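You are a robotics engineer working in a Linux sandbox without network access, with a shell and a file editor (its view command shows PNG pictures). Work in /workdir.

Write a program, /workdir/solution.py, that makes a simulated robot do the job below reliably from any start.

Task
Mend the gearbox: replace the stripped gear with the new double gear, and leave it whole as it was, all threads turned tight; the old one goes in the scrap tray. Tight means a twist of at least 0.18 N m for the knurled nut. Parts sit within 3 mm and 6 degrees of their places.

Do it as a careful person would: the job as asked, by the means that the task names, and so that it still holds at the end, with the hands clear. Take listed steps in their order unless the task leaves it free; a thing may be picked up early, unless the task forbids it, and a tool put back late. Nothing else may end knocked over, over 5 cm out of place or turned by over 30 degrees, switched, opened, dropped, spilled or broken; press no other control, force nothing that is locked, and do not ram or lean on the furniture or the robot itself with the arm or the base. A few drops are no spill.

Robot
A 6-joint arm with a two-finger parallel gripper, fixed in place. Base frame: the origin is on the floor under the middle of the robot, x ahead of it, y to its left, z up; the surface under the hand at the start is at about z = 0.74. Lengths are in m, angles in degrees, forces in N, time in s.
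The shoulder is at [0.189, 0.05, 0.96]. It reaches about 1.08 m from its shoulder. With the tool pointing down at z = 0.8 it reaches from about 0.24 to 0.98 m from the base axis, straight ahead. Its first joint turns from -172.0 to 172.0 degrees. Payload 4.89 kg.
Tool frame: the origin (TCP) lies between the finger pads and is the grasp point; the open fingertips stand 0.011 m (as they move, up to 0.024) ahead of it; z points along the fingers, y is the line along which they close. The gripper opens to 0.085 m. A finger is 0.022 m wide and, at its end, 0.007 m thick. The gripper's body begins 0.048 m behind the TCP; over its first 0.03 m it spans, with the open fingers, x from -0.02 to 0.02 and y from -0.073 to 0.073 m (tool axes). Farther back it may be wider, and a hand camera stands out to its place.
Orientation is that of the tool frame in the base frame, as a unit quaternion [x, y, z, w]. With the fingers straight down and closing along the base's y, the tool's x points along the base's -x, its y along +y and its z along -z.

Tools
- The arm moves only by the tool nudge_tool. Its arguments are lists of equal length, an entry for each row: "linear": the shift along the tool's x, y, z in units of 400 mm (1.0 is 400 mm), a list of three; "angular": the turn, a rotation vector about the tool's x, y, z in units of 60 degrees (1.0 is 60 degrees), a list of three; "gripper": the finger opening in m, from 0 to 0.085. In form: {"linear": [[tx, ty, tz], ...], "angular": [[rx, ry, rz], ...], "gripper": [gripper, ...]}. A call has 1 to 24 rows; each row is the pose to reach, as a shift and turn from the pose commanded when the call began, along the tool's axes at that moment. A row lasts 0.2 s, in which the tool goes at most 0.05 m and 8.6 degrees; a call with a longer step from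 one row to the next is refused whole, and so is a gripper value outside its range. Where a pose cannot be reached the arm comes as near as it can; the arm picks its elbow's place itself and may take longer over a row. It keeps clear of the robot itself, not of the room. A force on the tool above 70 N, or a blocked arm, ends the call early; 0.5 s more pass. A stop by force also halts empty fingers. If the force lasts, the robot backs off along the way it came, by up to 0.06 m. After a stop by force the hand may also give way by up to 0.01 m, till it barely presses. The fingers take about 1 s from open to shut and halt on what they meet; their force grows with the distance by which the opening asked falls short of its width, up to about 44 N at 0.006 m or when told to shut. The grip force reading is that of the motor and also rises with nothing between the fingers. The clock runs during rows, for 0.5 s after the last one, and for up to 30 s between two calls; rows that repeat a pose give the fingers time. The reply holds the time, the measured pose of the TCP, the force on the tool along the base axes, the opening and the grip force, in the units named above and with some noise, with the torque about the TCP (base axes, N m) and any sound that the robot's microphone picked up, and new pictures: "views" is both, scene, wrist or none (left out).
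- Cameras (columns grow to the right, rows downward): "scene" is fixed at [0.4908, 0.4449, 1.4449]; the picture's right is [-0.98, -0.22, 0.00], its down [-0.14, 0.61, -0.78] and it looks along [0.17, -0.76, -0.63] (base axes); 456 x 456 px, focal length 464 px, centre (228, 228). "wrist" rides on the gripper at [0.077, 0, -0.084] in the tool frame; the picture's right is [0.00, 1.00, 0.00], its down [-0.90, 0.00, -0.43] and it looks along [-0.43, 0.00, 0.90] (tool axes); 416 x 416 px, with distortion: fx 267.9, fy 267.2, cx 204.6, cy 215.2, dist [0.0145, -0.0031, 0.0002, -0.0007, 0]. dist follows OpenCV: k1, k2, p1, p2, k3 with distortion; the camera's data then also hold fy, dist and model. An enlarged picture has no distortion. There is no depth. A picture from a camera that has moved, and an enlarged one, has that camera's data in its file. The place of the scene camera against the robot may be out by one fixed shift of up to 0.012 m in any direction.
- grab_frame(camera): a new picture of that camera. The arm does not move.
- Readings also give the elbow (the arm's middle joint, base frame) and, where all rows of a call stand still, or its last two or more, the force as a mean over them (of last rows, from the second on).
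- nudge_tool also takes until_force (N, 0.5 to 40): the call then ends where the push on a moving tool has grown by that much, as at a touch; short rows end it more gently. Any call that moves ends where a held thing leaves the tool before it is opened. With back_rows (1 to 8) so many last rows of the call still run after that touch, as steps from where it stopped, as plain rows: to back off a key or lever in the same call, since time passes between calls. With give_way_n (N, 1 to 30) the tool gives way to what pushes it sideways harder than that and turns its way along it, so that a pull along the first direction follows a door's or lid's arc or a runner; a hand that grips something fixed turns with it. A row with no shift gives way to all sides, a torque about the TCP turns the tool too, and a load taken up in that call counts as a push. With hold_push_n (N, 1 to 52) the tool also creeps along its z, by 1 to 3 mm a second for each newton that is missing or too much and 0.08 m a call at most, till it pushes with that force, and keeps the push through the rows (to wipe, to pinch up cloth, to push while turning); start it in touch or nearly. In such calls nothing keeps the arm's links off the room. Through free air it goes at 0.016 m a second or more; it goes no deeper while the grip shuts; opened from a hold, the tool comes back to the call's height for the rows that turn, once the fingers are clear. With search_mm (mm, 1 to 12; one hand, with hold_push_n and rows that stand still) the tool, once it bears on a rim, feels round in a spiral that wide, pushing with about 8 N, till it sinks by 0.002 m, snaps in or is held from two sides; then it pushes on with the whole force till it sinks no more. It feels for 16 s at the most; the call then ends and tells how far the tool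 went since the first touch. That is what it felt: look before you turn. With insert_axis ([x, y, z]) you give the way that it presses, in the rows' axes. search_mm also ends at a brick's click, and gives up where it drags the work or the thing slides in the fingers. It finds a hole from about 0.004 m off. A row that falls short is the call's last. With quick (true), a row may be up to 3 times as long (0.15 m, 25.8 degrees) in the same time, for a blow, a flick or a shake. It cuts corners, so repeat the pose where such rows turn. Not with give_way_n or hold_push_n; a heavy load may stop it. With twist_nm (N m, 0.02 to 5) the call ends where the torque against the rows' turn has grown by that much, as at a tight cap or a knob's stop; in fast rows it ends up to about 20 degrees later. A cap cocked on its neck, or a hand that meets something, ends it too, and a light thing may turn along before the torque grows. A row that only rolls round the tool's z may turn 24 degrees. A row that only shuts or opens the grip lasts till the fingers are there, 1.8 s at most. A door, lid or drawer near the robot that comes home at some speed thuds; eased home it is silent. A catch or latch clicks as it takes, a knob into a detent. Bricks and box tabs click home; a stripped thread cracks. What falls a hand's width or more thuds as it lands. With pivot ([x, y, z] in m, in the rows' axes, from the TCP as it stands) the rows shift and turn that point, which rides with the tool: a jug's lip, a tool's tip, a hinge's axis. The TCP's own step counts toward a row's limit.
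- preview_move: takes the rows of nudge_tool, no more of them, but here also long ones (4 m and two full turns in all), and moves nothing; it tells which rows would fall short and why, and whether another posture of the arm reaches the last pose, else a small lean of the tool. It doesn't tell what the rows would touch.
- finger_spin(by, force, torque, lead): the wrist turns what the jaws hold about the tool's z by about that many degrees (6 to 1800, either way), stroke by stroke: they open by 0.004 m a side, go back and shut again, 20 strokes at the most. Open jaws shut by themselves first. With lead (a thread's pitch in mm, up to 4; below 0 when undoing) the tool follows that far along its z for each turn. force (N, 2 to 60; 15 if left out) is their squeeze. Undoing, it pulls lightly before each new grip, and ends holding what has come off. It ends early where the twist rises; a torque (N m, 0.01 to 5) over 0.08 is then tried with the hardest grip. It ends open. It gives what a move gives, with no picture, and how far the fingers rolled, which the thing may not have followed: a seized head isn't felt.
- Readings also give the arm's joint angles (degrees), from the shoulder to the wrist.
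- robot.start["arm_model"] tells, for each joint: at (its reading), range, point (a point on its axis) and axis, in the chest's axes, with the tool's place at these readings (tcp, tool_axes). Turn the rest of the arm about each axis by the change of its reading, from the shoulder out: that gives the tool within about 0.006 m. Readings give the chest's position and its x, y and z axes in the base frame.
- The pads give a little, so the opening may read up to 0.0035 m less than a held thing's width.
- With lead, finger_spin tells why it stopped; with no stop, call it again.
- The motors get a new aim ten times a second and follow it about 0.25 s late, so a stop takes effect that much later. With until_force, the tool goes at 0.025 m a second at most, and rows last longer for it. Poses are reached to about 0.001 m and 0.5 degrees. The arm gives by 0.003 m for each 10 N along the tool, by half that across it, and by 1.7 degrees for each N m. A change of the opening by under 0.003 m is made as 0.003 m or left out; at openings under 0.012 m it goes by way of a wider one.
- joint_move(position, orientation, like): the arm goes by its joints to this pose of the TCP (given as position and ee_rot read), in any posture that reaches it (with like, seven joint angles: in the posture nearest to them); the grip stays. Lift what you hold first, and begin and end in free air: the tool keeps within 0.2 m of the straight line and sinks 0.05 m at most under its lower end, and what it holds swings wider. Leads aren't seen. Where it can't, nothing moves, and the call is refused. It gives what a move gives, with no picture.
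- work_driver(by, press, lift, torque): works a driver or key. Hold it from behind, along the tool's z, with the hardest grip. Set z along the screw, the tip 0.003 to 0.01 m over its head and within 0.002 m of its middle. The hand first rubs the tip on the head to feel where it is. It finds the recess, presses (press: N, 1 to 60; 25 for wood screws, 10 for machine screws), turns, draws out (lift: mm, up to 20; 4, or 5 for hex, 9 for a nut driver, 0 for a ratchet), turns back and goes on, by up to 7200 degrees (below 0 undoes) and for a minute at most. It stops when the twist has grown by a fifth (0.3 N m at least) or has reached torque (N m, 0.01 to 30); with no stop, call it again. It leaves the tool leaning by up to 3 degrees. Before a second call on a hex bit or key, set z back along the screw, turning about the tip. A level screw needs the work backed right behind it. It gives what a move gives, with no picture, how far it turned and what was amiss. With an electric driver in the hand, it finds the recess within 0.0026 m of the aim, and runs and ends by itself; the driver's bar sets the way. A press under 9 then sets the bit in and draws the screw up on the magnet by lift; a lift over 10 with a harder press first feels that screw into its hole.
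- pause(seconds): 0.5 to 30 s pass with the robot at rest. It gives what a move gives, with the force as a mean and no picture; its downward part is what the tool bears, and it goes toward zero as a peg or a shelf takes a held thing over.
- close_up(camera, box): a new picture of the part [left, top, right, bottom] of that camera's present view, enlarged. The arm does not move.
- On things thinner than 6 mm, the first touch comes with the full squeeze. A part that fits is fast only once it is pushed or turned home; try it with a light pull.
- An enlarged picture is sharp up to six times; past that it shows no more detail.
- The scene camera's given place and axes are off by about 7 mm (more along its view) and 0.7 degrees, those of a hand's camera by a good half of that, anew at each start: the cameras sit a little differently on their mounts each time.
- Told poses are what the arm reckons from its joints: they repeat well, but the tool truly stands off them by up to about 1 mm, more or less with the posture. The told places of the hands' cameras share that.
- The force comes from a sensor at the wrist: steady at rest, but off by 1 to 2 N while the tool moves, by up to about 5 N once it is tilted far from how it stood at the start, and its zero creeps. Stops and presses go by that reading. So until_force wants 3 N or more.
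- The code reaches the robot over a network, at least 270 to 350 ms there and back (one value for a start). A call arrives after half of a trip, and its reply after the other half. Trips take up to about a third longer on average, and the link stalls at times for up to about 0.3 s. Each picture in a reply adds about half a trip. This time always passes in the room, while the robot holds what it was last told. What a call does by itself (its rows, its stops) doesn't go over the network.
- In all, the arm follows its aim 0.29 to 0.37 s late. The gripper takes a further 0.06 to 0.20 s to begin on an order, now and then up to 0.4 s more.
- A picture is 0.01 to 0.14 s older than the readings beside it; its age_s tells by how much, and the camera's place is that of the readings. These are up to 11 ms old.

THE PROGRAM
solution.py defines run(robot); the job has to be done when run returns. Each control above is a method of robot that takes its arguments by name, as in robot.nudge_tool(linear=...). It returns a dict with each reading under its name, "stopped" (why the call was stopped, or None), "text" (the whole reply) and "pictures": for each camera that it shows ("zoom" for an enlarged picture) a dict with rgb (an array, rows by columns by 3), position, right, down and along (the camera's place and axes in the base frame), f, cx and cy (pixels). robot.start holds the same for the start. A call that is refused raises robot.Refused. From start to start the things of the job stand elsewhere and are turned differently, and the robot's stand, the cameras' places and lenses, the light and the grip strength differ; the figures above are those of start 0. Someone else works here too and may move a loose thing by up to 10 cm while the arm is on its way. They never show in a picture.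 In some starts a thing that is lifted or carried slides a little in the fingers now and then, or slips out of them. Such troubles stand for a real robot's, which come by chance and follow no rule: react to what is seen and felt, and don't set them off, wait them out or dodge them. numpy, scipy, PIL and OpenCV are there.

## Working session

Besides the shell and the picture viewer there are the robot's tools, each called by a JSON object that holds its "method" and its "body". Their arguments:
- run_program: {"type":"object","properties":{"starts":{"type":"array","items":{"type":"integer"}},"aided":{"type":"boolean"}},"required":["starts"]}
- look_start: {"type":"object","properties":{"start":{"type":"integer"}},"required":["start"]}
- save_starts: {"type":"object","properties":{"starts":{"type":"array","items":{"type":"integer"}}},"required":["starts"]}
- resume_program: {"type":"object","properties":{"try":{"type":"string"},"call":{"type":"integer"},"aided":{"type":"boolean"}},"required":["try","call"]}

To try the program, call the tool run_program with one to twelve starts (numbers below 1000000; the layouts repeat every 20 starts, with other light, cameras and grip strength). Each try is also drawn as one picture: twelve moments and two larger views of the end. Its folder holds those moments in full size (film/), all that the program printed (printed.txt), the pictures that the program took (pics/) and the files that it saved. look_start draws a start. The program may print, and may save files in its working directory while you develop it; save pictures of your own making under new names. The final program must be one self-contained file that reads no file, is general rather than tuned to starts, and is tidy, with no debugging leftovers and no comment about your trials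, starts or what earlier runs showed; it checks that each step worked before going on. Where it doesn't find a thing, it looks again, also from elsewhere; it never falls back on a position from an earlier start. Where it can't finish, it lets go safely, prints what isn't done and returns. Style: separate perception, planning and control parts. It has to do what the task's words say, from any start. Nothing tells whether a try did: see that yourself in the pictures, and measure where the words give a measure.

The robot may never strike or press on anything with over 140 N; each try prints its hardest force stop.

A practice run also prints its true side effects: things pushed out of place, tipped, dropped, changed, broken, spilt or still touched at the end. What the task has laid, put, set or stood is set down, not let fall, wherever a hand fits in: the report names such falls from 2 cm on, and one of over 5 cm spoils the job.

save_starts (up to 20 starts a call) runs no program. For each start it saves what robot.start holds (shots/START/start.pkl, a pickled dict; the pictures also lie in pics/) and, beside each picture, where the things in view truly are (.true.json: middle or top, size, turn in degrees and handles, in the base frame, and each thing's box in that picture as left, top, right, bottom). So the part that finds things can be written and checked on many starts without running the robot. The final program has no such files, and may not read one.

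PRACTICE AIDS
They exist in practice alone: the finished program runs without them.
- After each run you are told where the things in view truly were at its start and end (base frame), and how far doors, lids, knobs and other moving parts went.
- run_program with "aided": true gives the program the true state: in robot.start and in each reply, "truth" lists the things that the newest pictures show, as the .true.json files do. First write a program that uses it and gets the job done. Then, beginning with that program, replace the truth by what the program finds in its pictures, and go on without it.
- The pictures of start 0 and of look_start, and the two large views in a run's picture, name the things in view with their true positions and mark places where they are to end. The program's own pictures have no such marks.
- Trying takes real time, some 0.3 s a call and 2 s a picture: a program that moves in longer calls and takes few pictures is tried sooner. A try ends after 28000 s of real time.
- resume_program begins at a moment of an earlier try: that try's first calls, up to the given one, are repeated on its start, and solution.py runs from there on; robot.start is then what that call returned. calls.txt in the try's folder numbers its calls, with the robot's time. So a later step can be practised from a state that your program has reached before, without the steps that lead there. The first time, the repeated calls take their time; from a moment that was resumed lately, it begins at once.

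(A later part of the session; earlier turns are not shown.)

```bash
cd /workdir && cat src/c_plan.py
```

```text
# ======================================================================================
# Planning
# ======================================================================================

TABLE_Z = 0.74
HOVER = 60 * MM                 # how far short of a grasp the hand stops to look
JAW_ROOM = 16 * MM              # how much wider than a part the fingers open
LEANS = (-40 * DEG, 60 * DEG)   # how far the hand can lean near the board: camera down, camera up


class Grip:
    """A place to close the fingers on a part: across `width`, between two heights on its axis,
    with the fingertips at height `tips`. On a hub they must not go lower, for the wheel is there.
    The hand can be turned about the axis in steps of `period`."""

    def __init__(self, width, low, high, tips, period=30 * DEG, hub=False):
        self.width, self.low, self.high, self.tips = np.array([width, low, high, tips]) * MM
        self.period, self.hub = period, hub

    def contact(self, tool):
        """The length of the line of contact with the pads, for a tool pose in the part's frame."""
        line = tool.inv().apply(np.outer(np.linspace(self.low, self.high, 21), UP))
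        on_pad = (np.abs(line[:, 0]) < 10.5 * MM) & (line[:, 2] < fingertip(self.width) - 0.5 * MM)
        return on_pad.mean() * (self.high - self.low)


class Part:
    """A loose part: how it looks, how it is gripped, where it belongs, and where it is.
    It is fitted with the first of its grips."""

    def __init__(self, name, shape, colour, grips, seat, pin_top):
        self.name, self.shape, self.colour, self.grips = name, shape, colour, grips
        self.seat = seat                    # its place in the gearbox
        self.entry = pin_top - seat[2]      # how far above its seat it meets its pin
        self.seated = True
        self.pose = None                    # where it rests, if that is known
        self.last_place = None              # where it was, if not
        self.tumbled = False                # it may lie any way up
        self.shunned = []                   # hand yaws at which the fingers met something

    def rest(self, pose, seated=False):
        self.pose, self.seated, self.tumbled, self.shunned = pose, seated, False, []

    def lose(self, place, tumbled):
        self.pose, self.seated, self.last_place = None, False, place
        self.tumbled |= tumbled


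class Hold:
    """A part in the hand: by which grip, and its pose in the tool frame."""

    def __init__(self, part, grip, pose):
        self.part, self.grip, self.pose = part, grip, pose

    @property
    def square(self):
        """Whether the part can be fitted like this, by an upright hand."""
        return self.grip is self.part.grips[0] and (hand_pose([0, 0, 0], 0) * self.pose).tilt < 4 * DEG

    def corners(self, tool):
        return (tool * self.pose).apply(self.part.shape.corners)


def make_parts():
    """The two nuts, the bridge, the output gear, the stripped gear and the new gear."""
    wheel = Grip(55.5, 0, 8, 1.3)
    nuts = [Part("knurled nut", NUT_SHAPE, BLACK, [Grip(26, 4, 14, 3)], seat, STUD_TOP) for seat in NUT_SEATS]
    bridge = Part("bearing bridge", BRIDGE_SHAPE, METAL, [Grip(28, 0, 8, 1.3, np.pi)], BRIDGE_SEAT, STUD_TOP)
    output = Part("output gear", OUTPUT_SHAPE, BLUE, [Grip(14, 8, 26, 11, hub=True), wheel], OUTPUT_SEAT, AXLE_TOP)
    old, new = (Part(name, DOUBLE_SHAPE, colour, [Grip(23, 8, 20, 9.7, SMALL_PITCH, hub=True), wheel],
                     DOUBLE_SEAT, AXLE_TOP) for name, colour in (("stripped gear", ORANGE), ("new double gear", GREEN)))
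    new.seated = False
    return nuts, bridge, output, old, new


class Bench:
    """What is known about the things on the table."""

    def __init__(self):
        self.board_z = TABLE_Z + BOARD_THICKNESS
        self.board = self.frame = self.tray = None
        self.plan = self.bare = None        # a grid over the board, and where it is bare
        self.fixtures = []
        self.nuts, self.bridge, self.output, self.old, self.new = make_parts()
        self.parts = [*self.nuts, self.bridge, self.output, self.old, self.new]

    @property
    def plate_z(self):
        return self.board_z + PLATE_ABOVE_BOARD

    @property
    def safe_z(self):
        """The height above which nothing on the board is in the way."""
        return self.plate_z + GEARBOX_TOP + 8 * MM

    def seat(self, part):
        return self.frame * Pose(part.seat)

    def place_board(self, board):
        self.board = board.at_height(self.board_z)
        self.plan = Plan(board.p, 0.42, self.board_z, 1.5 * MM)

    def place_gearbox(self, frame):
        self.frame = frame
        for part in self.parts:
            if part.seated:
                part.pose = self.seat(part)

    def things(self, skip=None):
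        """What stands on the board, as (colour, convex point set)."""
        things = [(METAL, solid) for solid in self.fixtures]
        groups = [(self.frame, BLACK, [GEARBOX_BASE]), (self.frame, METAL, GEARBOX_METAL),
                  (self.frame, BRASS, [MOTOR_PINION]), (self.tray, RED, TRAY_SOLIDS)]
        groups += [(part.pose, part.colour, part.shape.bulk) for part in self.parts if part is not skip]
        return things + [(colour, pose.apply(solid)) for pose, colour, solids in groups
                         if pose is not None for solid in solids]

    def at_gearbox(self, part):
        """Whether a part is in the gearbox, lies on it or leans on it."""
        corners = part.pose.apply(part.shape.corners)
        return beyond(self.frame, PLATE_SIZE, corners).min() < 3 * MM and corners[:, 2].max() > self.plate_z - 8 * MM

    def in_tray(self, part):
        return self.tray is not None and beyond(self.tray, TRAY_SIZE, part.pose.p) < -8 * MM \
            and part.pose.apply(part.shape.corners)[:, 2].min() < self.board_z + 12 * MM

    def on_stud(self, part):
        return part in self.nuts and part.pose.tilt < 12 * DEG and any(
            apart(part.pose.p, self.seat(nut).p) < 4 * MM for nut in self.nuts) \
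            and 25 * MM < part.pose.p[2] - self.plate_z < STUD_TOP + 2 * MM

    def floor(self, part):
        """The height at which a part would lie flat, where it is."""
        return self.board_z + TRAY_FLOOR * self.in_tray(part)

    def lies_flat(self, part):
        return part.pose.tilt < 9 * DEG and abs(part.pose.p[2] - self.floor(part)) < 2.5 * MM

    def settle(self, part, pose):
        """Takes a roughly measured pose; a part that is about level, or about on its seat, is so."""
        part.pose, part.tumbled = level(pose.p, pose.yaw) if pose.tilt < 7 * DEG else pose, True
        if self.lies_flat(part):
            part.pose = level([*pose.p[:2], self.floor(part)], pose.yaw)
        elif part not in self.nuts and pose.tilt < 6 * DEG and np.linalg.norm(pose.p - self.seat(part).p) < 2 * MM:
            part.rest(self.seat(part), seated=True)

    def likely_places(self, picture, pixels, last):
        """The points that pixels show on the gearbox, on the board or just off it, nearest to `last` first."""
        points = []
        for pixel in pixels:
            high = picture.cast(self.plate_z + 15 * MM, pixel)
            on_gearbox = beyond(self.frame, PLATE_SIZE, high) < 0
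            points.append(high if on_gearbox else picture.cast(self.board_z + 10 * MM, pixel))
        return sorted((point for point in points if beyond(self.board, BOARD_SIZE, point) < 40 * MM),
                      key=lambda point: apart(point, self.frame.p if last is None else last))


class Relief:
    """The height of whatever stands on the table. What is beside the board is not known, and
    is taken to rise with the distance from it."""

    MARGINS = np.array([8, 5, 3, 1.5]) * MM

    def __init__(self, bench, skip=None):
        self.plan = plan = bench.plan
        off = beyond(bench.board, BOARD_SIZE + 12 * MM, plan.points)
        ground = np.where(off < 0, 0, 1.4 * np.maximum(off - 30 * MM, 0) - BOARD_THICKNESS) + bench.board_z
        tops = np.zeros(ground.shape, np.float32)
        for solid in sorted((solid for _, solid in bench.things(skip)), key=lambda solid: solid[:, 2].max()):
            fill(tops, plan.cells(solid), solid[:, 2].max())
        self.heights = np.maximum(ground, tops).astype(np.float32)
        self.grown = [cv2.dilate(self.heights, cv2.getStructuringElement(
            cv2.MORPH_ELLIPSE, (2 * round(margin / plan.cell) + 1,) * 2)) for margin in self.MARGINS]

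    def room(self, points):
        """How much room the points have to their sides, up to the widest margin; 0 for none."""
        return next((margin for margin, heights in zip(self.MARGINS, self.grown)
                     if np.all(points[:, 2] > self.plan.read(heights, points))), 0.0)


class Reach:
    """Which poses the arm can take in its present posture, from the robot's arm model."""

    MARGIN = 13 * DEG
    LOWEST_WRIST = TABLE_Z + 0.15       # keeps the wrist's housings above everything on the board

    def __init__(self, start):
        model = start["arm_model"]
        chest = Pose(start["chest position"], Rotation.from_matrix(np.transpose(start["chest axes"])))
        used = [i for i, (low, high) in enumerate(model["range"]) if high > low]
        self.rest = np.array(model["at"])[used] * DEG
        self.limits = np.array(model["range"])[used] * DEG + [self.MARGIN, -self.MARGIN]
        self.points = chest.apply(np.array(model["point"])[used])
        self.axes = chest.rot.apply(np.array(model["axis"])[used])
        self.tool = chest * Pose(model["tcp"], Rotation.from_matrix(np.transpose(model["tool_axes"])))
        self.base = self.points[0]

    def forward(self, joints):
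        """The tool's pose, its Jacobian and a point on each joint's axis."""
        link, columns = Pose(), []
        for point, axis, turn in zip(self.points, self.axes, joints - self.rest):
            columns.append((link.apply(point), link.rot.apply(axis)))
            rot = Rotation.from_rotvec(axis * turn)
            link = link * Pose(point - rot.apply(point), rot)
        tool = link * self.tool
        jacobian = np.array([[*np.cross(axis, tool.p - point), *axis] for point, axis in columns]).T
        return tool, jacobian, np.array([point for point, _ in columns])

    def inward(self, point):
        """The direction from a point towards the robot."""
        return np.arctan2(self.base[1] - point[1], self.base[0] - point[0])

    def twist(self, tool):
        """How far the hand is rolled from having its camera towards the robot."""
        return wrap(tool.yaw - self.inward(tool.p))

    def allows(self, tool):
        joints = self.rest.copy()
        joints[0] += wrap(self.inward(tool.p) - self.inward(self.tool.p))
        joints[-1] -= self.twist(tool) - self.twist(self.tool)
        for _ in range(25):
            joints = np.clip(joints, *self.limits.T)
            pose, jacobian, points = self.forward(joints)
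            error = pose.change_to(tool)
            if np.linalg.norm(error) < 0.5 * MM:
                return points[-3:-1, 2].min() > self.LOWEST_WRIST
            joints += np.clip(jacobian.T @ np.linalg.solve(jacobian @ jacobian.T + 1e-4 * np.eye(6), error),
                              -0.4, 0.4)
        return False

    def first(self, candidates):
        return next((tool for tool in candidates if self.allows(tool)), None)


class Planner:
    """Chooses the hand's poses: to look, to grip, to set down, to fit, and on the way there."""

    def __init__(self, bench, reach, camera):
        self.bench, self.reach, self.camera = bench, reach, camera
        housing = camera.apply(stretch(rectangle(54 * MM, 54 * MM), -30 * MM, 5 * MM))
        wrist = stretch(circle(47 * MM, corners=8), -0.3, -0.1)

        def hand(*openings):
            return spread([solid for opening in openings for solid in hand_solids(opening)] + [housing, wrist], 4 * MM)

        self.open_hand = hand(FULL_OPENING)
        self.hands = {grip: hand(grip.width, grip.width + JAW_ROOM) for part in bench.parts for grip in part.grips}

    @property
    def working_yaw(self):
        """The hand's yaw at the gearbox: fingers closing across it, the wrist near mid range."""
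        return self.easier(self.bench.frame, 0.0)

    def easier(self, pose, turn):
        """Of the two hand yaws in line with a pose's own plus `turn`, the one that twists the wrist less."""
        return min((pose.yaw + turn, pose.yaw + turn + np.pi),
                   key=lambda yaw: abs(self.reach.twist(hand_pose(pose.p, yaw))))

    def route(self, start, target, hold):
        """Waypoints over everything on the board; the last is the target, or above it if it is low.
        A slanting hand goes upright on the way."""
        poses = [start, target]
        if max(slant(start), slant(target)) > 30 * DEG:
            poses[1:1] = [hand_pose(pose.p, pose.yaw) for pose in poses]
        hang = [pose.p[2] - hold.corners(pose)[:, 2].min() for pose in poses if hold]
        least_z = self.bench.safe_z + max([fingertip(0.0) + 3 * MM] + hang)
        if start.is_near(target.at_height(start.p[2]), 6 * MM, 10 * DEG):
            return [target.at_height(max(target.p[2], min(start.p[2], least_z)))]
        return [self.within_reach(pose.at_height(max(pose.p[2], least_z))) for pose in poses]

    def within_reach(self, pose):
        """The pose, drawn in towards the robot as far as needed."""
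        inward = heading(self.reach.inward(pose.p))
        return self.reach.first(pose.shifted(inward * d) for d in np.arange(0, 0.16, 0.01)) or pose

    # ---- views

    def view(self, target, yaw, height, back, side=0.0, lean=0.0):
        """The tool pose that puts the camera `height` above a point, `back` from it along its own yaw."""
        place = target + UP * height + back * heading(yaw) + side * heading(yaw + np.pi / 2)
        return hand_pose(place, yaw, lean) * Pose(-self.camera.p)

    def overview(self, target, yaw, height):
        """A reachable pose from which the camera sees far around a point, or None."""
        return self.reach.first(self.view(target, yaw, rise, rise * np.tan(lean + 11 * DEG), lean=lean)
                                for rise in height * np.array([1, 0.85, 0.7]) for lean in np.arange(0, 41, 8) * DEG)

    def board_views(self):
        """Views of the board: the whole of it first, then each end from nearer by, then from higher up."""
        board = self.bench.board
        yaw = self.easier(board, np.pi / 2)
        for along, turn, height in ((0, 0, 0.47), (0.18, 25, 0.36), (-0.18, -25, 0.36), (0, 30, 0.55)):
            pose = self.overview(board.apply([along, 0, 0]), yaw + turn * DEG, height)
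            if pose is not None:
                yield pose

    def gearbox_view(self):
        return self.reach.first(self.view(self.bench.frame.p, self.working_yaw, 0.175, 0.07, side)
                                for side in (0, 0.04, -0.04, 0.08, -0.08))

    def calibration_views(self):
        """Views of the plate that differ in yaw, in height and in sideways place."""
        centre, yaw = self.bench.frame.p, self.working_yaw
        way = -np.sign(self.reach.twist(hand_pose(centre, yaw))) or 1.0
        views = [(2, 0.25, 0.045, 0.0), (1, 0.35, 0.05, 0.0), (1, 0.18, 0.03, 0.0),
                 (0, 0.25, 0.045, 0.085), (0, 0.25, 0.045, -0.085)]
        poses = [self.view(centre, yaw + way * quarters * np.pi / 2, height, back, side)
                 for quarters, height, back, side in views]
        return [pose for pose in poses if self.reach.allows(pose)]

    def inspection_views(self, point):
        """Up to four slanting views of a point, from as different sides as the arm can manage."""
        relief, views = Relief(self.bench), []
        height = max(self.bench.safe_z + 0.12 - point[2], 0.19)
        for twist in np.arange(-135, 136, 22.5) * DEG:
            poses = (self.view(point, self.reach.inward(point) + twist, height, height * np.tan(lean + 36 * DEG),
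                               lean=lean) for lean in np.array([0, 8, 16]) * DEG)
            views.append(self.reach.first(pose for pose in poses if relief.room(pose.apply(self.open_hand)) > 5 * MM))
        views = [view for view in views if view is not None]
        return [views[i] for i in np.unique(np.rint(np.linspace(0, len(views) - 1, 4)).astype(int))] if views else []

    # ---- gripping

    def grasp(self, part, present):
        """The best tool pose and hold to pick a part up with, or None. The hand is square to the part
        if it can be; else the part is held so that it can be set down as nearly upright as possible."""
        relief, best = Relief(self.bench, part), (np.inf, None)
        for cost, grip, yaw, pitch in sorted(self.grasp_turns(part, present), key=lambda option: option[0]):
            if cost >= best[0]:
                break
            if not self.reach.allows(part.pose * backed_off(hand_pose([0, 0, 0], yaw, pitch), HOVER)):
                continue
            for extra, on_part in self.grasp_places(grip, yaw, pitch):
                if cost + extra >= best[0]:
                    break
                tool = part.pose * on_part
                room = min(relief.room(pose.apply(self.hands[grip])) for pose in (tool, backed_off(tool, 25 * MM)))
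                total_cost = cost + extra + (Relief.MARGINS[0] - room) / MM
                if room and total_cost < best[0]:
                    if not (self.reach.allows(tool) and self.reach.allows(tool.raised(25 * MM))):
                        break
                    best = total_cost, (tool, Hold(part, grip, on_part.inv()))
        return best[1]

    def grasp_turns(self, part, present):
        """The ways to turn the hand against a part, as (cost, grip, yaw, pitch) in the part's frame."""
        for grip in part.grips:
            for yaw, pitch in itertools.product(np.arange(0, 2 * np.pi - 1e-6, grip.period),
                                                np.arange(-180, 180, 4) * DEG):
                tool = part.pose * hand_pose([0, 0, 0], yaw, pitch)
                askew = np.arcsin(abs(tool.rot.apply([0, 1, 0])[2]))
                if slant(tool) > LEANS[1] + 1e-3 or askew > 40 * DEG:
                    continue
                cost = 4 * (bool(pitch) or grip is not part.grips[0]) + 2 * (grip is not part.grips[0])
                cost += 15 * abs(pitch - np.clip(pitch, *LEANS)) + 2 * abs(pitch) + 2 * slant(tool) + 3 * askew
                cost += 0.3 * abs(self.reach.twist(tool)) + 0.5 * abs(wrap(tool.yaw - present.yaw))
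                cost += 5 * sum(abs(wrap(tool.yaw - other, np.pi)) < 25 * DEG for other in part.shunned)
                if part.shape.oblong:
                    cost += abs(self.reach.twist(self.bench.seat(part) * hand_pose([0, 0, 0], yaw)))
                yield cost, grip, yaw, pitch

    def grasp_places(self, grip, yaw, pitch):
        """The ways to lay the pads on a grip, as (cost, tool pose in the part's frame), cheapest first."""
        middle, places = (grip.low + grip.high) / 2, []
        for aside, back in itertools.product(np.arange(-9, 10, 3) * MM, np.arange(-3, 9.1, 1.5) * MM):
            tool = hand_pose(UP * middle, yaw, pitch) * Pose([aside, 0, middle - grip.tips - back - fingertip(grip.width)])
            contact = grip.contact(tool)
            if contact < 3.5 * MM or (grip.hub and tool.apply(self.hands[grip])[:, 2].min() < grip.tips - 0.6 * MM):
                continue
            places.append((0.5 * max(8 - contact / MM, 0) + 0.1 * (abs(aside) + abs(back)) / MM, tool))
        return sorted(places, key=lambda place: place[0])

    # ---- setting down

    def parking(self, hold, present):
        """The tool pose that sets the held part on bare board near its seat, as upright as the hand
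        can turn it, where an upright hand can reach it; or None."""
        bench, plan, hand = self.bench, self.bench.plan, self.hands[hold.grip]
        relief = Relief(bench, hold.part)
        bare = bench.bare & (np.abs(relief.heights - bench.board_z) < 1 * MM)
        spare = cv2.distanceTransform(bare.astype(np.uint8), cv2.DIST_L2, 3) * plan.cell
        places = plan.points[::6, ::6][spare[::6, ::6] > 15 * MM]
        body = hold.pose.apply(spread(hold.part.shape.bulk, 6 * MM))
        leans = np.arange(LEANS[0], LEANS[1] + 1e-3, 1 * DEG)
        ideal = 0.0 if hold.square else min(leans, key=lambda lean: (hand_pose([0, 0, 0], 0, lean) * hold.pose).tilt)
        options = []
        for yaw, lean in itertools.product(self.working_yaw + np.arange(0, 360, 30) * DEG,
                                           {ideal, 0.9 * ideal, 0.75 * ideal}):
            tool = hand_pose([0, 0, 0], yaw, lean)
            points = tool.apply(np.vstack([body, hand]))
            low = points[points[:, 2] < points[:, 2].min() + 20 * MM]
            margins = plan.read(spare, places[:, None] + low).min(axis=1)
            costs = 10 * np.linalg.norm(places - bench.seat(hold.part).p, axis=1) + 40 * np.maximum(28 * MM - margins, 0)
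            found = 0
            for i in np.argsort(costs)[margins[np.argsort(costs)] > 5 * MM]:
                there = tool.shifted(places[i] + UP * (0.1 * MM - low[:, 2].min()))
                if relief.room(there.apply(hand)) > 5 * MM:
                    turning = 0.3 * abs(self.reach.twist(there)) + 0.2 * abs(wrap(yaw - present.yaw))
                    options.append((costs[i] + turning + 20 * (there * hold.pose).tilt, there))
                    found += 1
                    if found == 3:
                        break
        return next((tool for _, tool in sorted(options, key=lambda option: option[0])
                     if self.reach.allows(tool) and self.reach.allows(hand_pose(tool.p + UP * 0.11, tool.yaw))), None)

    def tray_place(self, hold):
        """The tool pose that sets the held part in the middle of the tray, or None."""
        relief = Relief(self.bench, hold.part)
        tools = [hand_pose(self.bench.tray.p + UP * TRAY_FLOOR, self.working_yaw + turn * DEG) * Pose(-hold.pose.p)
                 for turn in (0, 45, -45, 90, -90, 135, -135)]
        return self.reach.first(sorted(tools, key=lambda tool: -relief.room(tool.apply(self.hands[hold.grip]))))

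    def seating(self, hold, mate_phase):
        """The upright tool pose at which the held part is on its seat. A gear is turned to mesh
        with the small gear beside it, which has a tooth towards `mate_phase`."""
        frame, yaw = self.bench.frame, self.working_yaw
        now = (hand_pose([0, 0, 0], yaw) * hold.pose).yaw
        if hold.part.shape.oblong:
            yaw += wrap(frame.yaw - now)
        elif mate_phase is not None:
            ahead = (mate_phase - frame.yaw) * SMALL_TEETH
            yaw += wrap(frame.yaw + np.pi + (np.pi - ahead) / BIG_TEETH - now, BIG_PITCH)
        return hand_pose(self.bench.seat(hold.part).p, yaw) * Pose(-hold.pose.p)
```

```bash
cd /workdir && cat src/d_control.py; cat dev/tail.py dev/build.py dev/sim.py dev/lib.py
```

```text
# ======================================================================================
# Control
# ======================================================================================

class Dropped(Setback):
    """The held part has left the fingers."""


class Arm:
    """Moves the tool to poses in the base frame, keeping track of the pose last commanded."""

    def __init__(self, robot, reach):
        self.robot, self.reach = robot, reach
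        self.read(robot.start)
        self.resync()
        self.grip = min(self.opening, FULL_OPENING)
        self.held_width = None

    def read(self, reply):
        self.pose = Pose(reply["position"], Rotation.from_quat(reply["ee_rot"]))
        self.opening = reply["opening"]
        self.stopped = reply["stopped"] or ""

    def resync(self):
        self.aim, self.readings = self.pose, 1

    def send(self, poses, **options):
        """One call of rows. After a free move, the measured pose refines the commanded one."""
        steps = [self.aim.inv() * pose for pose in poses]
        self.read(self.robot.nudge_tool(
            linear=[(step.p / 0.4).tolist() for step in steps],
            angular=[(step.rot.as_rotvec() / (60 * DEG)).tolist() for step in steps],
            gripper=[float(self.grip)] * len(steps), **options))
        self.aim = poses[-1]
        short = not self.pose.is_near(self.aim, 4 * MM, 2.5 * DEG)
        if self.stopped or short or set(options) - {"until_force"}:
            self.resync()
        else:
            self.readings += 1
            self.aim = self.aim.varied(self.aim.change_to(self.pose) / min(self.readings, 5))
        if self.held_width and (self.opening < self.held_width - 4.5 * MM or "left the tool" in self.stopped):
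            self.held_width = None
            raise Dropped("the part has left the fingers")
        return not self.stopped and not short

    def line(self, target, step, **options):
        """Goes straight to a pose in rows of at most `step`; tells whether it got there."""
        start, change = self.aim, self.aim.change_to(target)
        count = int(np.ceil(max(np.linalg.norm(change[:3]) / step, np.linalg.norm(change[3:]) / (8 * DEG), 1)))
        poses = [start.varied(change * (row + 1) / count) for row in range(count)]
        if "until_force" not in options:
            poses.append(target)
        return all(self.send(poses[row:row + 24], **options) for row in range(0, len(poses), 24))

    def move(self, target):
        """A move through free air, turning the way that the wrist's range allows."""
        twists = self.reach.twist(self.aim), self.reach.twist(target)
        legs = [target]
        if abs(twists[1] - twists[0]) > 150 * DEG:
            half = Pose((self.aim.p + target.p) / 2, target.rot)
            legs.insert(0, half.turned(np.mean(twists) - self.reach.twist(half)))
        step = 20 * MM if self.held_width else 40 * MM
        for leg in legs:
            if not self.line(leg, step) and (self.stopped or not self.line(leg, step / 2)):
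                raise Setback(f"the arm did not get where it was sent ({self.stopped or 'out of reach'})")

    def feel(self, target, step=2 * MM, force=4.0, **options):
        """Goes slowly towards a pose; tells whether it met something on the way."""
        return not self.line(target, step, until_force=force, **options)

    def search(self):
        """Presses lightly and feels round for the hole."""
        self.send([self.aim] * 3, hold_push_n=8, search_mm=4)

    def twirl(self, axis, angle, push=True):
        """Turns the hand about an upright axis, pressing down lightly if asked."""
        count = int(np.ceil(abs(angle) / (8 * DEG)))
        poses = [level(axis, angle * (row + 1) / count) * Pose(-axis) * self.aim for row in range(count)]
        self.send(poses, **({"hold_push_n": 3, "give_way_n": 3} if push else {}))

    def set_fingers(self, opening):
        self.held_width = None
        if abs(opening - self.opening) > 1.5 * MM or opening != self.grip:
            self.grip = opening
            self.send([self.aim] * 3)

    def close_on(self, width):
        """Shuts the fingers; tells whether they hold something about that wide."""
        self.set_fingers(0.0)
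        if -3.5 * MM < self.opening - width < 2.5 * MM:
            self.held_width = width
        return self.held_width is not None

    def spin(self, turns, torque, width):
        """Turns a nut stroke by stroke, following its thread; gives the turns made."""
        reply = self.robot.finger_spin(by=360 * turns, force=30, torque=torque,
                                       lead=float(np.copysign(THREAD_PITCH_MM, turns)))
        self.read(reply)
        self.resync()
        holding = abs(self.opening - width) < 3 * MM
        self.held_width, self.grip = (width, 0.0) if holding else (None, min(self.opening, FULL_OPENING))
        return abs(reply["fingers rolled"]) / 360


class Eyes:
    """Takes pictures with the hand camera and the scene camera."""

    def __init__(self, robot, arm):
        self.robot, self.arm = robot, arm
        self.lens = robot.start["pictures"]["wrist"]
        self.camera = arm.pose.inv() * told_camera(self.lens)       # in the tool frame
        self.mount, self.gains = Pose(), np.ones(3)

    def scene(self):
        size = self.robot.start["pictures"]["scene"]["rgb"].shape[0]
        return Picture(self.robot.close_up(camera="scene", box=[0, 0, size, size])["pictures"]["zoom"])

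    def look(self, points=None):
        """A picture from the hand camera, enlarged on the points if there are any."""
        size = self.lens["rgb"].shape[0]
        left, top, side = 0, 0, size
        if points is not None:
            local = (self.arm.pose * self.camera * self.mount).inv().apply(points)
            pixels = local[:, :2] / np.maximum(local[:, 2:], 0.02) * self.lens["f"]
            pixels = np.clip(pixels + [self.lens["cx"], self.lens["cy"]], 0, size)
            side = int(np.clip(np.ptp(pixels, axis=0).max(), size / 5, size))
            corner = (pixels.min(axis=0) + pixels.max(axis=0) - side) / 2
            left, top = (int(c) for c in np.clip(corner, 0, size - side))
        shot = self.robot.close_up(camera="wrist", box=[left, top, left + side, top + side])
        hand = [self.arm.pose.apply(solid) for solid in hand_solids(self.arm.opening)]
        return Picture(shot["pictures"]["zoom"], self.mount, hand, self.gains)


# ---------------- dev logging (not part of the final program)
import pickle, time as _time, os
import builtins as _b
_LOG = open('log.txt', 'w')
def print(*a):
    _b.print(*a, file=_LOG, flush=True)
    if str(a[0]).startswith(('Stopped', 'lost', 'Not', 'The ')): _b.print(*a)
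np.set_printoptions(precision=2, suppress=True, linewidth=200)
_S = {'n': 0, 'job': None, 'fits': 0, 'T0': _time.time()}
def _show(pose, ref=Pose()):
    q = ref.inv() * pose; z = q.rot.apply(UP); return '%s yaw %.2f tilt %s' % (q.p * 1e3, q.yaw / DEG, z[:2] / DEG)
class _Spy:
    def __init__(s, r): s.r = r; s.start = r.start; s.Refused = r.Refused; s.last = r.start; s.seen = {}
    def __getattr__(s, name):
        def call(**k):
            _S['n'] += 1
            r = getattr(s.r, name)(**k)
            if 'position' in r:
                s.last = r
                o = {a: b for a, b in k.items() if a not in ('linear', 'angular', 'gripper')}
                extra = [l for l in r['text'].split('\n') if not l.startswith(('t:', 'position', 'ee_rot', 'ft_force', 'mean force', 'torque', 'opening', 'grasp_force', 'joint', 'elbow', 'chest'))]
                ex = ' | '.join(extra).replace("the force on the tool changed by as much as was asked; the commanded pose now lies on the row's line, as far along as the tool got", 'FORCE')
                print('   #%d t%.0f %s %s -> %s yaw%.1f F%s Tz%.2f o%.1f %s' % (_S['n'], r['t'], name[:5], o or '', np.array(r['position']) * 1e3, Pose(r['position'], Rotation.from_quat(r['ee_rot'])).yaw / DEG, np.array(r.get('mean force', r['ft_force'])), r['torque'][2], r['opening'] * 1e3, ex))
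            for i, t in enumerate(r.get('truth', [])):
                if any(w in t['name'] for w in ('gear', 'nut', 'bridge', 'tray')) and 'centre' in t and 'board' not in t['name'] and 'leaf' not in t['name']:
                    key = (t['name'], tuple(t['centre']), t.get('yaw'), t.get('tilt'))
                    c = np.array(t['centre']); tp = np.array(s.last.get('position', [0, 0, 0]))
                    if key not in s.seen:
                        s.seen[key] = 1; j = _S['job']
                        rel = ('rel %s' % (Pose(tp, Rotation.from_quat(s.last['ee_rot'])).inv().apply(c) * 1e3).round(0)) if np.linalg.norm(c - tp) < 0.06 else ''
                        print('      TRUE', *key, rel)
            return r
        return call
_fit = fit
def fit(picture, shape, colour, guess, height_play, tilt_play, *a, **k):
    pose, q = _fit(picture, shape, colour, guess, height_play, tilt_play, *a, **k)
    nm = [n for n, v in globals().items() if v is shape][0]; cn = [n for n, v in globals().items() if v is colour][0]
    _S['fits'] += 1; j = _S['job']
    print('    fit%d #%d %s q%.2f %s | d %s' % (_S['fits'], _S['n'], nm, q, _show(pose), (pose.p - guess.p) * 1e3))
    pickle.dump(dict(rgb=picture.rgb.astype(np.uint8), clear=picture.clear, f=picture.focal, c=picture.centre, told=(picture.told.p, picture.told.rot), cam=(picture.camera.p, picture.camera.rot), shape=nm, colour=cn, guess=(guess.p, guess.rot), pose=(pose.p, pose.rot), q=q, plays=(height_play, tilt_play), tool=(j.arm.pose.p, j.arm.pose.rot), opening=j.arm.opening, board_z=j.bench.board_z, n=_S['n']), open('fit%03d.pkl' % _S['fits'], 'wb'))
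    return pose, q
_cal = calibrate
def calibrate(pictures, frame):
    m, f, q = _cal(pictures, frame); print('    calib', len(pictures), m.p * 1e3, m.rot.as_rotvec() / DEG, _show(f), 'q%.2f' % q); return m, f, q
def _trace(name):
    f = getattr(Job, name)
    def g(self, *a, **k):
        print('  >', name, *[getattr(x, 'name', '') for x in a]); r = f(self, *a, **k)
        if name == 'check_grip': print('    held', r, _show(hand_pose([0, 0, 0], 0) * self.held))
        return r
    setattr(Job, name, g)
for _n in [n for n in vars(Job) if callable(getattr(Job, n)) and n not in ('__init__', 'steps', 'go', 'look', 'overview', 'overviews', 'grip', 'let_go', 'reach_for', 'seating_pose') and not n.startswith('_')]: _trace(_n)
def _pk(p): return None if p is None else (p.p.tolist(), p.rot.as_quat().tolist())
def _up(p): return None if p is None else Pose(p[0], Rotation.from_quat(p[1]))
_steps = Job.steps
RESUME = None
def steps(self):
    _S['job'] = self; out = []; b = self.bench
    if RESUME:
        st = RESUME; b.board_z = st['z']; b.board, b.frame, b.tray, self.eyes.mount, self.eyes.on_tool = map(_up, st['poses']); b.small_phase = st['ph']
        for p, (s, q) in zip(b.parts, st['parts']): p.seated = s; p.pose = _up(q)
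        _S['n'] = st['n']; self.survey()
    for i, (name, f) in enumerate(_steps(self)):
        if RESUME and i < RESUME['i']: continue
        def g(i=i, f=f, name=name):
            st = dict(i=i, n=_S['n'], z=float(b.board_z), ph=float(getattr(b, 'small_phase', 0) or 0), poses=[_pk(p) for p in (b.board, b.frame, b.tray, self.eyes.mount, self.eyes.on_tool)], parts=[(p.seated, _pk(p.pose)) for p in b.parts])
            open('state%02d.txt' % i, 'w').write(repr(st)); print('== step', i, name, 'after call', _S['n'], 'real %.0f' % (_time.time() - _S['T0'])); f()
        out.append((name, g))
    return out[:STOP - (RESUME['i'] if RESUME else 0)]
Job.steps = steps
STOP = 99
START0 = None
_run = run
def run(robot):
    spy = _Spy(robot)
    if START0:
        spy.start = dict(robot.start); spy.start['arm_model'] = START0['arm_model']; spy.start['chest position'] = START0['chest position']; spy.start['chest axes'] = START0['chest axes']
        lens = dict(START0['lens'], rgb=np.zeros((416, 416, 3), np.uint8)); spy.start['pictures'] = {'wrist': lens, 'scene': {'rgb': np.zeros((456, 456, 3), np.uint8)}}
    try: _run(spy)
    except Exception:
        import traceback; print(traceback.format_exc()); raise
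    _b.print('real', round(_time.time() - _S['T0']), _time.strftime('%H:%M:%S'))
"""build.py [dev] [stop=N] [resume=runs/xxx:step] [extra=file]"""
import sys,pickle,re
s=''.join(open(f'/workdir/src/{n}.py').read() for n in('a_model','b_see','c_plan','d_control','e_job'))
a=dict(x.split('=') if '=' in x else (x,1) for x in sys.argv[1:])
if 'dev' in a:
    s+=open('/workdir/dev/tail.py').read()
    if 'stop' in a: s+=f"\nSTOP={a['stop']}\n"
    if 'resume' in a:
        run,i=a['resume'].split(':'); st=open(f'/workdir/{run}/state{int(i):02d}.txt').read()
        d=pickle.load(open('/workdir/shots/%d/start.pkl'%(int(re.search(r'start(\d+)',run).group(1))%20),'rb'))
        lens={k:(v.tolist() if hasattr(v,'tolist') else v) for k,v in d['pictures']['wrist'].items() if k!='rgb'}
        s+=f"\nRESUME={st}\nSTART0={dict(arm_model=d['arm_model'],lens=lens,**{k:d[k] for k in('chest position','chest axes')})!r}\n"
        print('resume at call',eval(st)['n'])
    if 'extra' in a: s+=open(a['extra']).read()
open('/workdir/solution.py','w').write(s)
"""offline planner checks"""
import pickle,time,sys,json,glob
exec(''.join(open(f'/workdir/src/{n}.py').read() for n in('a_model','b_see','c_plan')))
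np.set_printoptions(precision=1,suppress=True,linewidth=200)
def setup(s):
    d=pickle.load(open(f'/workdir/shots/{s}/start.pkl','rb')); reach=Reach(d); tool=Pose(d['position'],Rotation.from_quat(d['ee_rot']))
    T={}
    for f in glob.glob(f'/workdir/shots/{s}/pics/*.true.json'):
        j=json.load(open(f))
        for t in (j if isinstance(j,list) else j['things']): T[t['name']]=t
    b=Bench(); c=T['gearbox frame']['centre']; b.place_board(level([c[0]+.01,c[1],.75],np.pi/2)); b.place_gearbox(level([c[0],c[1],.785],-np.pi/2))
    t=T['scrap tray']; b.tray=level([*t['top'][:2],.75],t['yaw']*DEG)
    t=T.get('double gear'); b.new.pose=level([*t['centre'][:2],.75],t['yaw']*DEG) if t else level([c[0],c[1]-.2,.75])
    b.fixtures=[stretch(rectangle(.05,.007)+[c[0]-.11,c[1]+y],.75,.76) for y in(-.042,.042)]+[stretch(circle(.003)+[c[0]+x,c[1]+y],.75,.76) for x,y in((-.09,-.16),(.02,-.18),(-.11,.13),(-.11,.18))]
    b.bare=beyond(b.board,BOARD_SIZE,b.plan.points)<0
    return b,Planner(b,reach,tool.inv()*told_camera(d['pictures']['wrist'])),tool
def sh(b,pl,t): return '%s y%.0f s%.0f tw%.0f'%((t.p-b.frame.p)*1e3,t.yaw/DEG,slant(t)/DEG,pl.reach.twist(t)/DEG)
if __name__=='__main__':
  for s in map(int,sys.argv[1:]):
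    t0=time.time(); b,pl,now=setup(s); print('start',s,b.frame.p*1e3,'setup %.1f'%(time.time()-t0),len(pl.calibration_views()),len(list(pl.board_views())),len(pl.inspection_views(b.new.pose.p)),len(pl.open_hand))
    for part in [*b.nuts,b.bridge,b.output,b.old]:
        t0=time.time(); now=pl.gearbox_view(); tool,hold=pl.grasp(part,now); t1=time.time(); part.lose(None,False)
        park=pl.tray_place(hold) if part is b.old else pl.parking(hold,tool); part.rest(park*hold.pose)
        print('  off',part.name,sh(b,pl,tool),hold.square,hold.pose.p*1e3,'->',sh(b,pl,park),'%.1f %.1f'%(t1-t0,time.time()-t1))
    for part in [b.new,b.output,b.bridge,*b.nuts[::-1]]:
        for k in range(3):
            t0=time.time(); now=pl.gearbox_view(); tool,hold=pl.grasp(part,now); t1=time.time(); part.lose(None,False)
            if hold.square: to=pl.seating(hold,0.); part.rest(b.seat(part),True)
            else: to=pl.parking(hold,tool); part.rest(to*hold.pose)
            print('  on ',part.name,sh(b,pl,tool),hold.square,hold.pose.p*1e3,'->',sh(b,pl,to),pl.reach.allows(to),'%.1f %.1f'%(t1-t0,time.time()-t1))
            if hold.square: break
import json,sys,time
exec(open('/workdir/src/a_model.py').read()+open('/workdir/src/b_see.py').read())
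np.set_printoptions(precision=2,suppress=True,linewidth=200)
def load(path):
    d=json.load(open(path[:-4]+'.json')); d['rgb']=cv2.imread(path)[...,::-1].copy(); return d
CAM=Pose([.077,0,-.0845],Rotation.from_matrix(np.array([[0,1,0],[-.9026,0,-.4305],[-.4305,0,.9026]]).T))
def pic(path,mount=Pose(),opening=.085):
    s=load(path); tool=told_camera(s)*CAM.inv(); p=Picture(s,mount,[tool.apply(h) for h in hand_solids(opening)]); p.tool=tool; return p
def overlay(p,shape,pose,hid=(),k=2):
    im=p.rgb.copy(); im[~p.clear]=im[~p.clear]*.7+[70,0,70]; im=cv2.resize(im,None,fx=k,fy=k,interpolation=cv2.INTER_CUBIC).clip(0,255).astype(np.uint8)
    for e,c in zip(visible_edges(p,shape,pose,hid),[(255,0,0),(255,255,0)]):
        for u in p.project(pose.apply(e[:,:3])): cv2.circle(im,tuple(np.rint((u+.5)*k-.5).astype(int)),1,c,-1)
    return im[...,::-1]
def sheet(ims,n,path='/workdir/dev/m.png',sz=None):
    ims=[cv2.resize(i,(sz,sz),interpolation=cv2.INTER_AREA) if sz else i for i in ims]
    while len(ims)%n: ims.append(np.zeros_like(ims[0]))
    cv2.imwrite(path,np.vstack([np.hstack(ims[i:i+n]) for i in range(0,len(ims),n)]))
def show(pose,ref=Pose()):
    q=ref.inv()*pose; z=q.rot.apply(UP); return '%s yaw %.2f tilt %s'%(q.p*1e3,q.yaw/DEG,z[:2]/DEG)
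import pickle
def loadfit(path):
    d=pickle.load(open(path,'rb')); p=Picture.__new__(Picture); p.rgb=d['rgb'].astype(np.float32)
    p.hsv=cv2.cvtColor(cv2.GaussianBlur(p.rgb,(0,0),0.7)/255,cv2.COLOR_RGB2HSV); p.focal=d['f']; p.centre=d['c']; p.told=Pose(*d['told']); p.camera=Pose(*d['cam']); p.clear=d['clear']
    p.tool=Pose(*d['tool']); p.opening=d['opening']; p.shape=globals()[d['shape']]; p.colour=globals()[d['colour']]; p.guess=Pose(*d['guess']); p.pose=Pose(*d['pose']); p.q=d['q']; p.plays=d['plays']; p.board_z=d['board_z']; p.name=d['shape']
    return p
```

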